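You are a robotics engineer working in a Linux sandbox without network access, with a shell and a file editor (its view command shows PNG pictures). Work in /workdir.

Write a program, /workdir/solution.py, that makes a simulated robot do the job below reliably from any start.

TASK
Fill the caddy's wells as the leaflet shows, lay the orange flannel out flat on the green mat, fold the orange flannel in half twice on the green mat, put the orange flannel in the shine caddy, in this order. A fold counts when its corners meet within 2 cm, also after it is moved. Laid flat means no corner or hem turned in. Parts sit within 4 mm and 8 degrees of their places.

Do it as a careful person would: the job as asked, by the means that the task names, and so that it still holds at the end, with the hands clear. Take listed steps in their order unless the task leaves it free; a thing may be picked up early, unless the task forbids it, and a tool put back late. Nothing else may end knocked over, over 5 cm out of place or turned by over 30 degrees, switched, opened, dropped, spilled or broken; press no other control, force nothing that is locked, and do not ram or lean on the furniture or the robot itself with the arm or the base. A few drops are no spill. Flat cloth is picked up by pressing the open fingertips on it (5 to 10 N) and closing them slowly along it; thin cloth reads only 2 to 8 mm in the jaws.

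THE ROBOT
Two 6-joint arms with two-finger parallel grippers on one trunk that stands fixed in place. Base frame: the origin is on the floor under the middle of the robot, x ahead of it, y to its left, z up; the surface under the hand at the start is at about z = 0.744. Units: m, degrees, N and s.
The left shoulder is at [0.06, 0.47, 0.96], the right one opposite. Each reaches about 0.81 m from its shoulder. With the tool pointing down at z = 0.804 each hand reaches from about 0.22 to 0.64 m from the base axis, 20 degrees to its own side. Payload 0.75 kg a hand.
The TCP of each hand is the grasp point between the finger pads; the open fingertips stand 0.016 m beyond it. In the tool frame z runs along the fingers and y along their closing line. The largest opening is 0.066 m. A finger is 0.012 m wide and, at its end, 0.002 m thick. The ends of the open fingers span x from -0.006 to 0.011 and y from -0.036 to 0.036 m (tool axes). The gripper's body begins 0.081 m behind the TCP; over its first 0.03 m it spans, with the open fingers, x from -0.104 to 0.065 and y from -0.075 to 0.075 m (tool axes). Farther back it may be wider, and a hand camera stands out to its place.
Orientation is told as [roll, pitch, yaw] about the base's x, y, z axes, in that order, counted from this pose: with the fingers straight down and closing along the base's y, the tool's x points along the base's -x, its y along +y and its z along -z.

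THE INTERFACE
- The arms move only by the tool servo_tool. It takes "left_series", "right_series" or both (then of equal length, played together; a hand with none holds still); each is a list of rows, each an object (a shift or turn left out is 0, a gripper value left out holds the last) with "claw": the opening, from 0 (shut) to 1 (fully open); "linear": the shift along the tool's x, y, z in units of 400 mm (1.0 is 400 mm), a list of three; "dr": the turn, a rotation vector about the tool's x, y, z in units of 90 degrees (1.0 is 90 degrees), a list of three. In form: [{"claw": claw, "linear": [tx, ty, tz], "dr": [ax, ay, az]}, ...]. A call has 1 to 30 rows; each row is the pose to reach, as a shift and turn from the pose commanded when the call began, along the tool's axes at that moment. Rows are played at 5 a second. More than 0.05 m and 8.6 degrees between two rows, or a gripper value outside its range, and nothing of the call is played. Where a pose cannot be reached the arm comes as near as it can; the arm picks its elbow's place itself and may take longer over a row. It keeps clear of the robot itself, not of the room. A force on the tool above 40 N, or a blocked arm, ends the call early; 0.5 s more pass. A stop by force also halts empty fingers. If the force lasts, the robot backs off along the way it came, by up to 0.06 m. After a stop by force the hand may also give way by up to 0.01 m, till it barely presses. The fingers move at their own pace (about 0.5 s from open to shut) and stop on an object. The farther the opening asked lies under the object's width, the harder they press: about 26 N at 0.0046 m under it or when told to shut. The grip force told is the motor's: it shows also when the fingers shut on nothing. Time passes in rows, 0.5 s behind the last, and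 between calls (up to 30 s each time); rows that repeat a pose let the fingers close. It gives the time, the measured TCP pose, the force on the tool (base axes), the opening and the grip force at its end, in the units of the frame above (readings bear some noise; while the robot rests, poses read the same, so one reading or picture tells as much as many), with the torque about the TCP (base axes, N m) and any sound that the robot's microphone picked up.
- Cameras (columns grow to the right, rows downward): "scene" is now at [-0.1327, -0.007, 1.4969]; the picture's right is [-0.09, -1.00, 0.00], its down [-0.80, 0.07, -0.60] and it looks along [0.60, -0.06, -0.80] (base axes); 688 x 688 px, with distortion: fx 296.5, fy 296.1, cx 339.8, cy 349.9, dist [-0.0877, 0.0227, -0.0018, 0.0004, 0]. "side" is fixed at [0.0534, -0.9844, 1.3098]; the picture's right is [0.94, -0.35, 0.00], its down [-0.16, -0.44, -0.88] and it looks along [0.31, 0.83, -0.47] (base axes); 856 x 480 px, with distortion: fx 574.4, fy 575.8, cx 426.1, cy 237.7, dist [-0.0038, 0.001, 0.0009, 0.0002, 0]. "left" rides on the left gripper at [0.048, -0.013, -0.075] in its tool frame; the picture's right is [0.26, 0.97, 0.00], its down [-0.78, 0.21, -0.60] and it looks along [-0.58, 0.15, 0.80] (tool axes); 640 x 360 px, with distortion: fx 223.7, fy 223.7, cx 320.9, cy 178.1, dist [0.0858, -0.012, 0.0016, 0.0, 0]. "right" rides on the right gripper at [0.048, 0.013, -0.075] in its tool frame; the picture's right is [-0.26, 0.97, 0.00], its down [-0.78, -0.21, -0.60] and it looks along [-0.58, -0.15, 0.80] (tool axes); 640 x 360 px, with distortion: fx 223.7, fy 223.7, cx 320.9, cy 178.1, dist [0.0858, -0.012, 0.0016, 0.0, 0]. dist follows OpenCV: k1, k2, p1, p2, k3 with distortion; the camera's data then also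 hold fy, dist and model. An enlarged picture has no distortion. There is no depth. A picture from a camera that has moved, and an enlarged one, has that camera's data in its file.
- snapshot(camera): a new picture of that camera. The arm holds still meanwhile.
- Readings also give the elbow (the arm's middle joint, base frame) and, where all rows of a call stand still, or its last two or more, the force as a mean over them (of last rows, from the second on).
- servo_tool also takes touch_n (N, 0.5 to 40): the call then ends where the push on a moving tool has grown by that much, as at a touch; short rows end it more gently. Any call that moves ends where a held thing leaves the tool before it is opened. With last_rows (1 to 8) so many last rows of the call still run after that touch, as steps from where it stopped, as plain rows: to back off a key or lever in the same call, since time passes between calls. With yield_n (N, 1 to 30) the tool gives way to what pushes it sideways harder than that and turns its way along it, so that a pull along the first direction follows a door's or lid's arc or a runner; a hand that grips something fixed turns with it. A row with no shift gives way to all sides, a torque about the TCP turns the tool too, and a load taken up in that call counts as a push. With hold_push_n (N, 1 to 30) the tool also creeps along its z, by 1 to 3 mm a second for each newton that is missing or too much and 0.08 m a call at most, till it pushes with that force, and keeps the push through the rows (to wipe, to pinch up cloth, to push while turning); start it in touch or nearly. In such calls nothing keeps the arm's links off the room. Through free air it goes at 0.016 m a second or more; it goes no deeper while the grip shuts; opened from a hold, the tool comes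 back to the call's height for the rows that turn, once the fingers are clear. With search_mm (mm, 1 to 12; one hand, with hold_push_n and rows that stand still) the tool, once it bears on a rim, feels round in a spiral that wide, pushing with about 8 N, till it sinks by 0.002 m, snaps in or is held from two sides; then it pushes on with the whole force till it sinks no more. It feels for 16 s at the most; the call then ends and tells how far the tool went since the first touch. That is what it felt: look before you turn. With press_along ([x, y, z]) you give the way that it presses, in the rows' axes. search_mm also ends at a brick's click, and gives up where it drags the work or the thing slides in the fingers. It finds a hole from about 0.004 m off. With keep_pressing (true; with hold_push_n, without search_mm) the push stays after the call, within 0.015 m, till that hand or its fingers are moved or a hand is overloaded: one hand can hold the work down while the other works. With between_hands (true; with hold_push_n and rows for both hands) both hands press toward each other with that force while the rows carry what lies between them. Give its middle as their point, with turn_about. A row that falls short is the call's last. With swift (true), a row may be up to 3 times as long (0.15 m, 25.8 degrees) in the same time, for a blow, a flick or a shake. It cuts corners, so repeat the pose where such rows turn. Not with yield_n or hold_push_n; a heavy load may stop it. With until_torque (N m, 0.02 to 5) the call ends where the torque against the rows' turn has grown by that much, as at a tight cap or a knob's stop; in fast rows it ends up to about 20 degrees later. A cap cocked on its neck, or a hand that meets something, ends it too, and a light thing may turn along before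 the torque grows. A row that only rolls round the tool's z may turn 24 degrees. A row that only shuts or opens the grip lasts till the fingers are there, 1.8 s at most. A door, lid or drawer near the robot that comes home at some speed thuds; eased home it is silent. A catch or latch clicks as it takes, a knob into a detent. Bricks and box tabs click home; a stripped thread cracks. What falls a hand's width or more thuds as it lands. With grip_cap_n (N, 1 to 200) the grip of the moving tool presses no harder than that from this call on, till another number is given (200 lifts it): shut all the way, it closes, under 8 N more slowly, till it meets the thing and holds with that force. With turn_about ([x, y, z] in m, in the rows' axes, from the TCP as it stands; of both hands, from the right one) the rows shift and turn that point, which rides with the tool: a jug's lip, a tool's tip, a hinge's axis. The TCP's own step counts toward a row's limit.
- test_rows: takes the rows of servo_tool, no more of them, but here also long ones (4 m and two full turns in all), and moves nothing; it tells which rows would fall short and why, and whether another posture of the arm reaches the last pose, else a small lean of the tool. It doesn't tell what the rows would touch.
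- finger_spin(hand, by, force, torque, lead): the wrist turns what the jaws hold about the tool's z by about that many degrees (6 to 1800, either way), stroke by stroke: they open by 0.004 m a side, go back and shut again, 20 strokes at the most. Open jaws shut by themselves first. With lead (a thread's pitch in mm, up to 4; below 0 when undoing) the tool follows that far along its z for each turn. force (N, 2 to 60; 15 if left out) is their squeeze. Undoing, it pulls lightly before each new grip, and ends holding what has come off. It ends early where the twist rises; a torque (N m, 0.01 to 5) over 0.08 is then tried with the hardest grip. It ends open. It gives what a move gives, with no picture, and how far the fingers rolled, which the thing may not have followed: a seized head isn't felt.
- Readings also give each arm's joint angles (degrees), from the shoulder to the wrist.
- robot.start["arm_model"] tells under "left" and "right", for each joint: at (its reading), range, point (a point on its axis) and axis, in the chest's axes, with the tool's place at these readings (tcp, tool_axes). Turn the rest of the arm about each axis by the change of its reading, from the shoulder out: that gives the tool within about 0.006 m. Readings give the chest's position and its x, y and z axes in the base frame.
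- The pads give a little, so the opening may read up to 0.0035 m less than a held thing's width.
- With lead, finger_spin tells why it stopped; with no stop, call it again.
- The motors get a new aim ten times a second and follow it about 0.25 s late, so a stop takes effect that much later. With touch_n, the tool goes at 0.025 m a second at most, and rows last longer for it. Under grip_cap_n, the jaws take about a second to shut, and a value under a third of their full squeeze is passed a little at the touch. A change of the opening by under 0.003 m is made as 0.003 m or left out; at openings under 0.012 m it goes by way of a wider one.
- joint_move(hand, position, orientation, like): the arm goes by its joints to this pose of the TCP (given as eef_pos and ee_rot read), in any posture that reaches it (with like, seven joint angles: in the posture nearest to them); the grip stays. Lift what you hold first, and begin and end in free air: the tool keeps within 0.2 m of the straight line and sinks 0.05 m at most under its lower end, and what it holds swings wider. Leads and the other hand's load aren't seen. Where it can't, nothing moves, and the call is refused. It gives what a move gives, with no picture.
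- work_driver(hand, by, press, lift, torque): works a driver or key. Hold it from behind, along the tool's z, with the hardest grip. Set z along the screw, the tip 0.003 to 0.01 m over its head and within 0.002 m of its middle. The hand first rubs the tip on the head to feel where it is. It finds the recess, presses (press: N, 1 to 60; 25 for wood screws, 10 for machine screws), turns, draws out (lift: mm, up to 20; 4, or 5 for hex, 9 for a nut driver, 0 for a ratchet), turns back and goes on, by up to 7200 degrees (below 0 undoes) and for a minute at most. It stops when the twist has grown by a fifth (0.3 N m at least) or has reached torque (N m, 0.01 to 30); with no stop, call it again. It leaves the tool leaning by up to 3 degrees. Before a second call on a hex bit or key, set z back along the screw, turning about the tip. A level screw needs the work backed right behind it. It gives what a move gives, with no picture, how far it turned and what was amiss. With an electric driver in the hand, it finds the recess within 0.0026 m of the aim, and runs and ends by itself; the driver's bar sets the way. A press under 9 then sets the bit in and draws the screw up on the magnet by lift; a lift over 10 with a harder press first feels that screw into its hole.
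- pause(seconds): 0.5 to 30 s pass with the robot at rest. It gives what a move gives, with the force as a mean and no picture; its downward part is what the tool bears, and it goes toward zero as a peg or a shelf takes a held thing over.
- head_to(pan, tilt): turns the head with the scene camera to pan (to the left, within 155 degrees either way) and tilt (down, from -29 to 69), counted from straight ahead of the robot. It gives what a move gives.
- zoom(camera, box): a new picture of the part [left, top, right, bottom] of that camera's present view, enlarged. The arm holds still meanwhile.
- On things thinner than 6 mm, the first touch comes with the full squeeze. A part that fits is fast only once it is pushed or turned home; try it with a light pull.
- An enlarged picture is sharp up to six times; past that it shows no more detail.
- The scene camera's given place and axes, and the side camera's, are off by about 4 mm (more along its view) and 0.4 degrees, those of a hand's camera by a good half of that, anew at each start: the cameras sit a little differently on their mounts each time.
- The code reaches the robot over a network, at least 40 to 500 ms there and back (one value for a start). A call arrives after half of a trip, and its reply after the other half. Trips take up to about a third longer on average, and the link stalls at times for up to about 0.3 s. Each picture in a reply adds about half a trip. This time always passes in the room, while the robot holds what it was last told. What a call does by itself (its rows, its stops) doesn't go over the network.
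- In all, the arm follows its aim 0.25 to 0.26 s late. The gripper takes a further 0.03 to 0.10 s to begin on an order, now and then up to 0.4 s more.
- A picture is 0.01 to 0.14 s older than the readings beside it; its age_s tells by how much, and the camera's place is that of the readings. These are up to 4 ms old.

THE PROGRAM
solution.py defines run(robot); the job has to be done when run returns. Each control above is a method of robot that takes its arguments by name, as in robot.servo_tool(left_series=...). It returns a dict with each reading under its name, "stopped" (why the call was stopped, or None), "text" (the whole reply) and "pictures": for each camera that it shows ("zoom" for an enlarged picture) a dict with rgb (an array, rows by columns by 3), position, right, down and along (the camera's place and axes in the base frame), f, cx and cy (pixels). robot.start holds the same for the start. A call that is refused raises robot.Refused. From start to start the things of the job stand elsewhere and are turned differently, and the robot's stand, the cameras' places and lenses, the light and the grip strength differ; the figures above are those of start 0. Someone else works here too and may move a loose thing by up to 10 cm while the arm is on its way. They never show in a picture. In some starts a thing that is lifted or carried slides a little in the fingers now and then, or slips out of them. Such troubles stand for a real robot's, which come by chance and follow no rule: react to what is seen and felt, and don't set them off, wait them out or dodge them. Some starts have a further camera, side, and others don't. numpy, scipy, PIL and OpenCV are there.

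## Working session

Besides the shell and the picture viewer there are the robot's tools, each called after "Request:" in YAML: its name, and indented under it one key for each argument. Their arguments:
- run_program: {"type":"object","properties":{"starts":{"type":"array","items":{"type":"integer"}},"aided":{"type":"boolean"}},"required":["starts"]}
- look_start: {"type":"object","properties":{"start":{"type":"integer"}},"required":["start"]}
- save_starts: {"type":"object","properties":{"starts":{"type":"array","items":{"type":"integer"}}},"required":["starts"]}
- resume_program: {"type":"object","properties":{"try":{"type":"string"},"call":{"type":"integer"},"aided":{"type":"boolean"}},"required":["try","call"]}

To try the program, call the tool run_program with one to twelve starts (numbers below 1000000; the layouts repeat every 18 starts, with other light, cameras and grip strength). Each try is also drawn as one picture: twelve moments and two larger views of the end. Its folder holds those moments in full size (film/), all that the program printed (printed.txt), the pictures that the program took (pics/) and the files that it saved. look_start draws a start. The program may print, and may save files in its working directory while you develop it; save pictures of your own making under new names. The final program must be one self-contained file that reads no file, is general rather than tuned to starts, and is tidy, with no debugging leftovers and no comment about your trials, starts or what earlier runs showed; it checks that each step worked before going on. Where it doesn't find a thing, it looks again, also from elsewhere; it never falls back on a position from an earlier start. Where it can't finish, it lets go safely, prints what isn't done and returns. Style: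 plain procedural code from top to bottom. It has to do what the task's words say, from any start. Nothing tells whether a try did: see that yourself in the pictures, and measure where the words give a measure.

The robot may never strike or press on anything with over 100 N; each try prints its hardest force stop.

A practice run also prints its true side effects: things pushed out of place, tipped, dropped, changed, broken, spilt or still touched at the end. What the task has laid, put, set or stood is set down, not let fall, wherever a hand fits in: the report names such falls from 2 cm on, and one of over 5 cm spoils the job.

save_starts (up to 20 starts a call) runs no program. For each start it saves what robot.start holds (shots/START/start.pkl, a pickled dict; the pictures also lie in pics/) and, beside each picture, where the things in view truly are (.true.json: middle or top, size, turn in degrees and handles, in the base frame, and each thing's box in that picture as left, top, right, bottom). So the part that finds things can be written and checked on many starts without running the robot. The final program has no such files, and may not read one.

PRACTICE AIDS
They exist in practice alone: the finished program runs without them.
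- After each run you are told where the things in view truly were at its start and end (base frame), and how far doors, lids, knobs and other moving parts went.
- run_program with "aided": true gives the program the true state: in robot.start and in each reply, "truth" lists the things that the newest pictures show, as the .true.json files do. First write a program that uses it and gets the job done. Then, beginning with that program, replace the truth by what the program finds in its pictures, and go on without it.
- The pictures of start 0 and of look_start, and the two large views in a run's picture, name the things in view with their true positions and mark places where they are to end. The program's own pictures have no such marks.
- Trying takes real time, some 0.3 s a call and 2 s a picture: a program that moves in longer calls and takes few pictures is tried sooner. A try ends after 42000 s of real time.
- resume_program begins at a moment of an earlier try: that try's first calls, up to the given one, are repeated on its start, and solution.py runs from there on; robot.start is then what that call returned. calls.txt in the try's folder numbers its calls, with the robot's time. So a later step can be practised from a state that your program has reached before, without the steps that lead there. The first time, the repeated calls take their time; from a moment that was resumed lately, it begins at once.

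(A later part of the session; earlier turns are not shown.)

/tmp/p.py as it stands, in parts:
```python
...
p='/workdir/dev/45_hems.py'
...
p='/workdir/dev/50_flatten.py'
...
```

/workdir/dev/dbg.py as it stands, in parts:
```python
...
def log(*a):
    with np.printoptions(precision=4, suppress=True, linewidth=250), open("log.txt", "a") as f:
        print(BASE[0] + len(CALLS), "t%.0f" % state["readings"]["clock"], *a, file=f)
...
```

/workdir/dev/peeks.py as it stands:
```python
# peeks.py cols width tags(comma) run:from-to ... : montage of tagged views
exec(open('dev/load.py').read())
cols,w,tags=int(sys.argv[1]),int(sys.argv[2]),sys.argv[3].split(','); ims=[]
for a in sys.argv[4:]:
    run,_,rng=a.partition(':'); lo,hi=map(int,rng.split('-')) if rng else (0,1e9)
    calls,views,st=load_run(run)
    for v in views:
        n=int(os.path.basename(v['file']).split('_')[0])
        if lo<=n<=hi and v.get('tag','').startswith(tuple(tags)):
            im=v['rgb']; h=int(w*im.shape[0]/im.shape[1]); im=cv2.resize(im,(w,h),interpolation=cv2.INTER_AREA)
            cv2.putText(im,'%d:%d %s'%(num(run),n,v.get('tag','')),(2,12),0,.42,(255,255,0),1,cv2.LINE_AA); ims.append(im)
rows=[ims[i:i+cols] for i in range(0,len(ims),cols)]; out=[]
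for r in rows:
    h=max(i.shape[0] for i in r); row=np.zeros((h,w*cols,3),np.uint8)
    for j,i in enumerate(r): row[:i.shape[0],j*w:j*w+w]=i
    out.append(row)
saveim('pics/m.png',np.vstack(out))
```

View /workdir/pics/m.png

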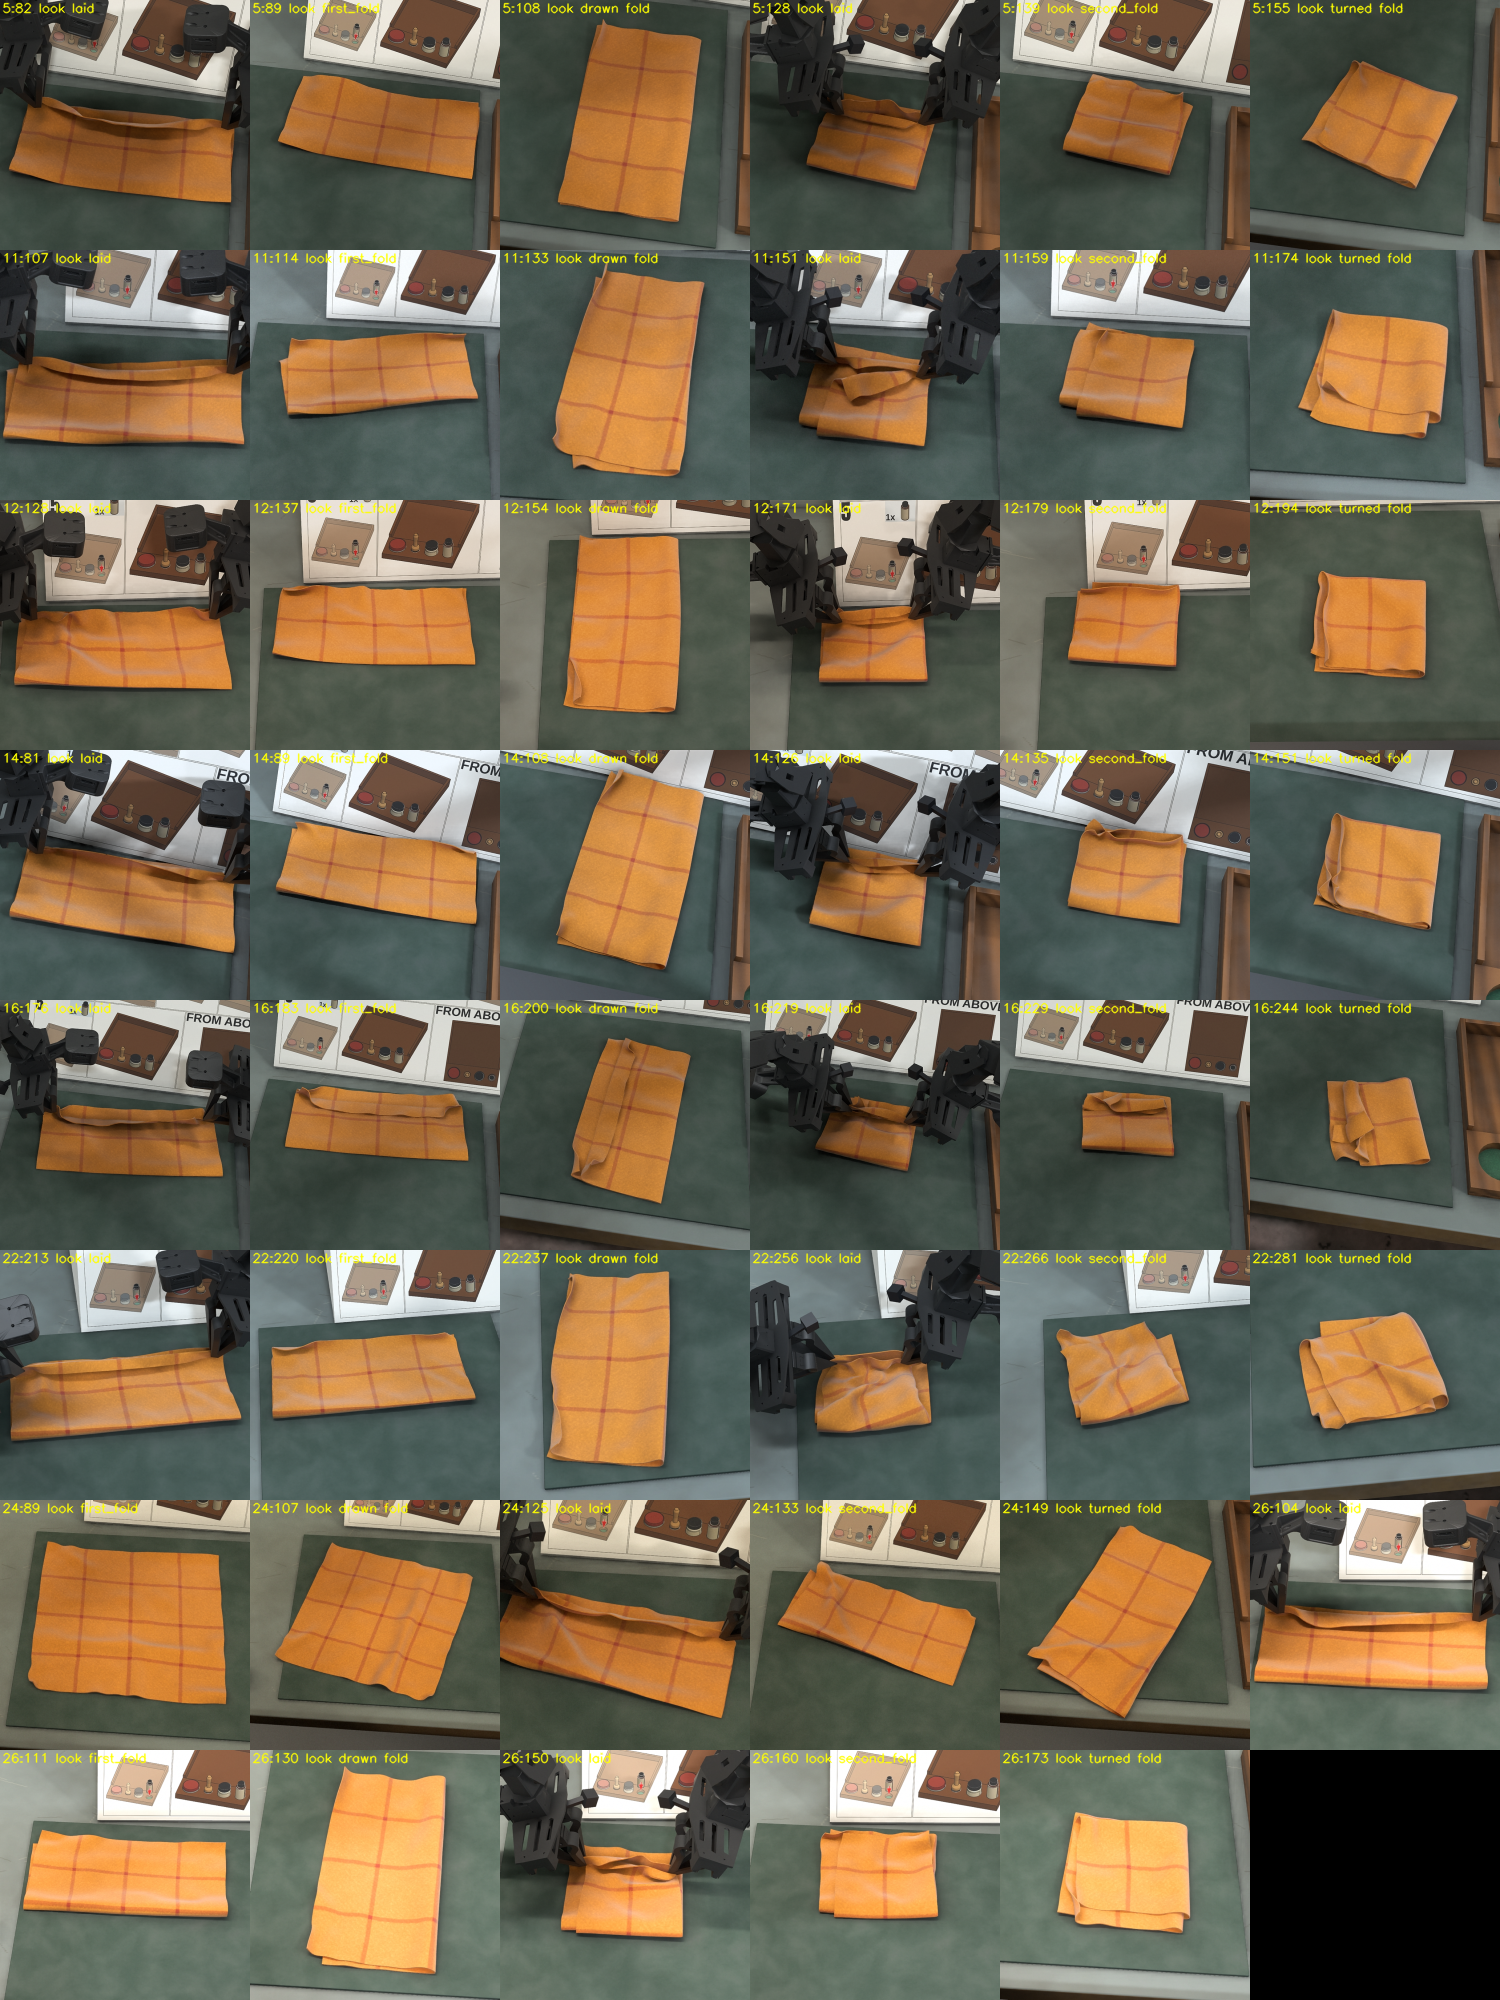

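```bash
cd /workdir && cat > dev/t82.py <<'E'
# corners by layer for the two-hand folds: t82.py runs...
import sys,re,ast,numpy as np
f=lambda p:'(%3.0f %3.0f %2.0f)'%tuple(p)
for run in sys.argv[1:]:
    print('==',run); ids=None; hands={}
    for l in open(run+'/log.txt'):
        m=re.match(r'\d+ t\d+ +(laid|swept) (left|right) \[(.*?)\] miss \[(.*?)\] lean (\d+)',l)
        if m: hands[m.group(2)]=(np.array(m.group(3).split(),float)*1000,np.array(m.group(4).split(),float),m.group(5))
        m=re.match(r'(\d+) t\d+ CLOTH (look )?([a-z_]+)(.*?)(\[\[.*?\]\])',l)
        if not m: continue
        c=np.array(ast.literal_eval(m.group(5)))*1000-[0,0,744]; tag=m.group(3)
        if tag=='round':
            o=np.argsort(c[:,0]); near=o[:2][np.argsort(-c[o[:2],1])]; far=o[2:][np.argsort(-c[o[2:],1])]
            ids=[far[1],near[1],near[0],far[0]]; flat=c[ids]; shown=False; continue   # L1 A right, L2 B right, L3 B left, L4 A left
        if ids is None or tag in('free','up','hang'): continue
        c=c[ids]; d=np.linalg.norm(c[:,None]-c[None],axis=2)
        if not shown: print('     flat far L',f(flat[3]),'R',f(flat[0]),'near L',f(flat[2]),'R',f(flat[1])); shown=True
        extra=' '.join('%s%s miss %s lean %s'%(h[0],np.round(p[:2]).astype(int),np.round(ms).astype(int),le) for h,(p,ms,le) in hands.items()) if tag=='laid' else ''; hands={}
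        if d.max()>180: print('%4s %-11s L %s A %s  R %s A %s'%(m.group(1),tag,f(c[2]-np.r_[c[3,:2],0]),f(c[3]),f(c[1]-np.r_[c[0,:2],0]),f(c[0])),extra)
        else: print('%4s %-11s'%(m.group(1),tag),f(c[0]),' '.join(f(p) for p in c[1:]-np.r_[c[0,:2],0]),'max %.0f'%d.max(),extra)
E
python3 dev/t82.py runs/104_start9 runs/105_start{5,11,12,14,16,22,26} | grep -v "patted\|stow\| end "; grep -A14 "MARK look round2" runs/105_start24/log.txt | cut -c1-150
```

```text
== runs/104_start9
     flat far L (580 171 15) R (583 -95 14) near L (318 173  3) R (312 -100  1)
 319 laid        L (-19 -18 25) A (580 172 15)  R (-19   3 18) A (574 -96 14) l[556 164] miss [-1 -2  3] lean 14 r[552 -79] miss [0 4 8] lean 20
 325 first_fold  L ( -2  -5  8) A (600 171  6)  R (  5   3 14) A (574 -100  3) 
 341 drawn       L (  3  -4  7) A (296  67  7)  R ( -3   5 15) A (568  53  3) 
 359 laid        (563  51  3) ( -3   7 10) (-27   4 20) (-120 -46 38) max 133 l[534  45] miss [-3 -1  1] lean 22 r[538 -59] miss [1 0 3] lean 22
 366 second_fold (577  50  1) ( -1   9  6) (  7   7  8) (  6  -8  7) max 18 
 380 turned      (333  46  1) ( -9  -1  4) ( -7   7  5) ( -6   4  9) max 11 
== runs/105_start5
     flat far L (594 154  1) R (582 -114  1) near L (321 169  1) R (315 -97  1)
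  64 laid        L (-24  -1 30) A (591 157  1)  R (-25   6 20) A (585 -113  1) l[569 145] miss [ 0 -1  2] lean 14 r[ 560 -100] miss [-1  2  7] lean 17
  70 first_fold  L (  4   0  4) A (604 155  1)  R ( -8   5 19) A (588 -115  1) 
  86 drawn       L (  1   3  3) A (294  64  1)  R ( -6  -7 19) A (570  54  1) 
 104 laid        (579  50  1) ( -5  -2 14) (-41   6 37) (-42  -7 22) max 55 l[537  37] miss [-4 -2  0] lean 22 r[536 -65] miss [-3  2 -1] lean 18
 113 second_fold (625  46  1) ( -2  -1  7) ( 10   3  5) ( -7  -2 11) max 19 
 127 turned      (363  73  1) (  0  -3  6) ( -3   8  5) ( -2  -9 11) max 18 
 142 laid        (466 -169  3) (  3  -4 17) ( 14  -2 11) (  7 -16 15) max 21 
== runs/105_start11
     flat far L (581 133  1) R (584 -138 11) near L (312 125  5) R (315 -150  1)
  84 laid        L ( -6 -29  4) A (552 152  1)  R (-21 -18 10) A (580 -120 11) l[548 127] miss [0 0 2] lean 14 r[ 553 -122] miss [-1  4  2] lean 15
  90 first_fold  L ( 30 -18 21) A (543 151  1)  R (-10 -20 17) A (614 -114  8) 
 106 drawn       L ( 24  24 20) A (303  52  1)  R ( 16 -13 17) A (576  47  7) 
 122 laid        (579  44  1) ( 27  -3  8) (-20   0 33) (-77 -35 13) max 109 l[558  34] miss [-3 -1  1] lean 30 r[545 -72] miss [-2  4  3] lean 20
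 129 second_fold (601  38  1) ( 27  -2  5) ( 13   8  5) ( -1 -27 25) max 43 
 143 turned      (340 -13  1) (  3  28  4) ( -8  15  5) ( 27  -1 24) max 43 
 158 laid        (436 -232  4) ( 16  23  6) (  1  18  6) ( 25  -7 26) max 40 
== runs/105_start12
     flat far L (564  62  1) R (554 -201 16) near L (289  77  1) R (288 -191  1)
 103 laid        L (-18  -5 11) A (557  66  1)  R (-18  15 30) A (553 -201 17) l[534  60] miss [-1 -2  2] lean 20 r[ 534 -183] miss [0 4 2] lean 14
 111 first_fold  L (-20  -3 18) A (573  67  1)  R ( -3   7 10) A (564 -204  6) 
 126 drawn       L (  1 -21 17) A (307  67  1)  R ( -7  -3 10) A (576  53  6) 
 142 laid        (574  57  1) ( -6  -4  7) (-27 -25 35) (-28 -10  7) max 50 l[543  38] miss [-3 -2  1] lean 26 r[545 -59] miss [1 3 4] lean 19
 149 second_fold (585  50  0) ( -5  -3  7) (  2 -32 11) (-17  -5 21) max 34 
 163 turned      (315 -29  1) (  2  -6  7) ( 30   3  4) (  4 -17 21) max 37 
 177 laid        (410 -319  7) (  1  -5 10) ( 31 -18  5) (  1 -18 26) max 37 
== runs/105_start14
     flat far L (526 163  1) R (517 -105  9) near L (253 162  1) R (267 -108  3)
  64 laid        L (-20  -7 12) A (518 168  1)  R (-10   0  9) A (518 -105  1) l[494 150] miss [-1 -2  0] lean 14 r[502 -95] miss [-2  1 -1] lean 23
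  70 first_fold  L (  2  -5 15) A (519 169  1)  R (-15   5 28) A (521 -105  3) 
  86 drawn       L (  4   2 14) A (261  65  1)  R (-10 -16 26) A (537  41  8) 
 102 laid        (531  49  1) ( -4  -5 14) (-32 -11 28) (-31 -16 17) max 43 l[497  23] miss [-6 -7  1] lean 33 r[494 -66] miss [-2  5  4] lean 19
 109 second_fold (532  50  1) ( -5  -6 16) ( -7 -10 28) (-26 -13 27) max 39 
 123 turned      (321  53  1) (  5  -5 15) (  7  -4 24) ( 13 -22 26) max 36 
 138 laid        (367 -164  8) (  4  -7 19) (  7 -13 24) (  0 -35 24) max 38 
== runs/105_start16
     flat far L (611 127 17) R (659 -121  3) near L (367 116 13) R (394 -152 16)
 146 laid        L ( -2  -4 29) A (608 133 10)  R (-29  12 15) A (660 -118  3) l[611 125] miss [-1 -2  2] lean 22 r[ 633 -119] miss [-3  3  0] lean 31
 152 first_fold  L (-10  -5 34) A (638 134 13)  R (-44   8 26) A (677 -120  2) 
 168 drawn       L (  0 -14 32) A (356  62 13)  R (-19 -38 27) A (615  52  1) 
 186 laid        (623  50  1) ( -6 -50  8) (-30 -32 42) (-35 -23 19) max 60 l[592  27] miss [-5 -4 -1] lean 37 r[581 -60] miss [-4  4 -1] lean 28
 195 second_fold (634  58  1) (  3 -53  6) (-32 -59 41) (-19  -5 20) max 78 
 209 turned      (358 -11  1) ( 51   7  8) ( 59 -30 40) (  5 -22 22) max 77 
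 225 laid        (506 -232  3) ( 45 -31  6) ( 58 -15  3) (  1  -5  8) max 60 
== runs/105_start22
     flat far L (622  16  1) R (612 -247 15) near L (349  33  6) R (355 -235 10)
 180 laid        L (-26   1 13) A (617  22  1)  R (-16  11 26) A (614 -246 15) l[590  12] miss [-1 -3  6] lean 44 r[ 594 -238] miss [-1  4  2] lean 14
 186 first_fold  L (-14  -3 28) A (616  23  1)  R (  1  11  9) A (623 -246  9) 
 202 drawn       L ( -1 -14 27) A (352  42  1)  R (-11   3  9) A (617   6  9) 
 220 laid        (611   4  1) ( -9   4  1) (-35  16 19) (-36   5 20) max 42 l[575  -2] miss [-3 -6  4] lean 45 r[575 -92] miss [-4  9  2] lean 21
 229 second_fold (612  11  1) ( -5   5  1) ( 11  11 30) (-14  12 15) max 34 
 243 turned      (359 -42  1) ( -4  -4  1) (-10  13 28) (-12 -15 15) max 32 
 259 laid        (526 -387  3) ( -8  -1  3) ( -5  23 22) (-28   6  8) max 32 
== runs/105_start26
     flat far L (577 133 13) R (573 -140 13) near L (306 124  1) R (307 -143  6)
  82 laid        L (-16 -16 13) A (570 139 12)  R (-13  -6 16) A (568 -135 13) l[553 120] miss [ 0 -2  2] lean 14 r[ 552 -127] miss [-1  1  3] lean 14
  88 first_fold  L ( 18 -12 13) A (574 140  3)  R (  7  -6 17) A (575 -135  4) 
 104 drawn       L ( 13  17 12) A (292  54  2)  R (  7   6 16) A (568  41  3) 
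 122 laid        (569  36  2) (  7  12 10) (-29  18  6) (-31  -3  9) max 41 l[541  40] miss [-1 -1 -2] lean 24 r[532 -66] miss [-3  2 -1] lean 18
 131 second_fold (605  33  1) (  7  13  6) (-15  19 22) ( -7  -5 16) max 32 
 143 turned      (339 -17  1) (-12   8  6) (-20 -16 21) ( -2 -13 14) max 32 
 157 laid        (480 -275  3) ( -3  12 10) (-19  -2 25) ( -5 -21 16) max 34 
45 t95 MARK look round2
45 t95 FLAT? dents 0.003 gaps 0.002 tucks 0.005
53 t109    push left [0.3297 0.1162 0.7475] miss [-0.4  1.5 -0.8] lean 14 Fz 7.3 w 0.0403 0.3
53 t109    push right [ 0.3175 -0.1391  0.7471] miss [ 0.1 -1.6 -1.1] lean 14 Fz 10.1 w 0.0401 0.0
55 t114    shut left [0.3475 0.1113 0.7476] miss [-3.5 -2.4 -0.7] lean 14 Fz 8.2 w 0.0 25.7
55 t114    shut right [ 0.336  -0.1371  0.7473] miss [-2.3  1.5 -1. ] lean 14 Fz 10.6 w 0.0022 32.9
57 t118    up left [0.3504 0.1093 0.7719] miss [-0.8 -4.2  3.7] lean 14 Fz -5.3 w 0.0 25.8
57 t118    up right [ 0.3393 -0.1356  0.7695] miss [1.  2.8 1.3] lean 14 Fz -5.5 w 0.0022 32.5
61 t123    push left [0.3293 0.1162 0.747 ] miss [-0.8  1.4 -1.3] lean 14 Fz 11.5 w 0.0403 0.1
63 t127    shut left [0.3454 0.1129 0.7475] miss [-5.7 -1.  -0.7] lean 14 Fz 11.2 w 0.0 25.6
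65 t130    up left [0.3496 0.1106 0.772 ] miss [-1.5 -2.9  3.8] lean 14 Fz -5.9 w 0.0 26.1
70 t139 CLOTH look first_fold A 1.031 S [276. 264. 273. 279.] G [ 2. 11.  5.  2.] N 12 [ 12.   3.   3.  -4.  -1.  -5. 272.] 0.97 [[0.592, 0.123, 0.755
70 t139 MARK look first_fold
70 t139 PAIRS [262. 262. 264. 270. 364. 385.]
70 t139 DOUBLED [0.06  0.063 0.06 ]
```

```bash
cd /workdir && python3 dev/peeks.py 4 375 "s up" runs/105_start{5,11,12,14,16,22,26}; for s in 5 11 12 14 16 22 26; do echo "== $s"; sed -n '/MARK look drawn/,/FOLD LINE/p' runs/105_start$s/log.txt | grep -E "shut|STOP" | cut -c1-110; done; echo; awk '/MARK look round3/,/FOLD LINE/' runs/105_start11/log.txt | cut -c1-120
```

```text
== 5
95 t168 STOPPED servo_tool stopped in row 8 (right hand): the held thing left the tool; the commanded pose is 
98 t172    shut left [0.3177 0.0446 0.7487] miss [-6.9 -3.4  0.3] lean 18 Fz 13.1 w 0.0064 5.3
98 t172    shut right [ 0.3128 -0.0552  0.7486] miss [-7.2  3.3  0.3] lean 18 Fz 13.7 w 0.003 8.3
== 11
116 t218    shut left [0.3413 0.0545 0.7478] miss [-7.2 -2.3 -0.5] lean 18 Fz 9.0 w 0.0031 3.8
116 t218    shut right [ 0.3174 -0.0441  0.7517] miss [-9.   8.3  3.3] lean 18 Fz 12.7 w 0.0078 26.6
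== 12
136 t273    shut left [0.3257 0.0458 0.7494] miss [-6.5 -4.1  1.1] lean 18 Fz 11.3 w 0.0073 30.4
136 t273    shut right [ 0.3199 -0.0476  0.7498] miss [-5.9  4.5  1.4] lean 18 Fz 11.3 w 0.0082 31.2
== 14
96 t177    shut left [0.2774 0.0453 0.7507] miss [-8.  -5.2  1.8] lean 26 Fz 11.9 w 0.0036 7.0
96 t177    shut right [ 0.2719 -0.0476  0.7476] miss [-7.   2.3 -0.3] lean 9 Fz 7.5 w 0.0072 16.3
== 16
177 t335 STOPPED servo_tool stopped in row 8 (left hand): the held thing left the tool; the commanded pose is 
180 t340    shut left [0.378  0.0512 0.7488] miss [-6.3 -4.1  0.5] lean 18 Fz 14.2 w 0.0083 25.0
180 t340    shut right [ 0.3617 -0.0337  0.7491] miss [-5.3  4.9  0.7] lean 18 Fz 13.2 w 0.003 32.9
== 22
211 t378 STOPPED servo_tool stopped in row 6 (right hand): the held thing left the tool; the commanded pose is
214 t383    shut left [0.3726 0.0168 0.7492] miss [-3.7 -2.1  0.9] lean 18 Fz 12.3 w 0.0028 19.9
214 t383    shut right [ 0.3522 -0.0677  0.7487] miss [-5.9  4.5  0.3] lean 18 Fz 13.9 w 0.0036 19.9
== 26
113 t224 STOPPED servo_tool stopped in row 10 (right hand): the held thing left the tool; the commanded pose i
116 t228    shut left [0.328  0.0496 0.7492] miss [-4.6 -3.2  0.8] lean 18 Fz 14.0 w 0.0024 21.2
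116 t228    shut right [ 0.3116 -0.0506  0.7505] miss [-6.5  5.1  2.1] lean 18 Fz 14.6 w 0.0026 5.0

70 t132 MARK look round3
70 t132 FLAT? dents 0.001 gaps 0.012 tucks 0.003
78 t144    push left [0.319  0.1171 0.7468] miss [ 1.2 -0.8 -1.4] lean 14 Fz 8.2 w 0.0398 0.1
78 t144    push right [ 0.3204 -0.1333  0.7511] miss [1.5 1.9 2.9] lean 14 Fz 13.3 w 0.0394 0.0
80 t148    shut left [0.334  0.1168 0.7468] miss [-4.7 -1.3 -1.4] lean 14 Fz 8.4 w 0.0026 6.6
80 t148    shut right [ 0.3358 -0.1302  0.7509] miss [-3.9  5.1  2.7] lean 14 Fz 16.1 w 0.0043 9.2
82 t151    up left [0.3392 0.1156 0.7703] miss [ 0.4 -2.3  2.1] lean 14 Fz -4.5 w 0.0026 6.1
82 t151    up right [ 0.338  -0.1323  0.7698] miss [-1.6  2.8  1.5] lean 14 Fz -5.7 w 0.0027 3.9
82 t151 HEM ['0.0027', '0.0028']
82 t151 FOLD LINE [ 0.4431 -0.0057  0.745 ] 91.2 [56. 58.] near 135
```

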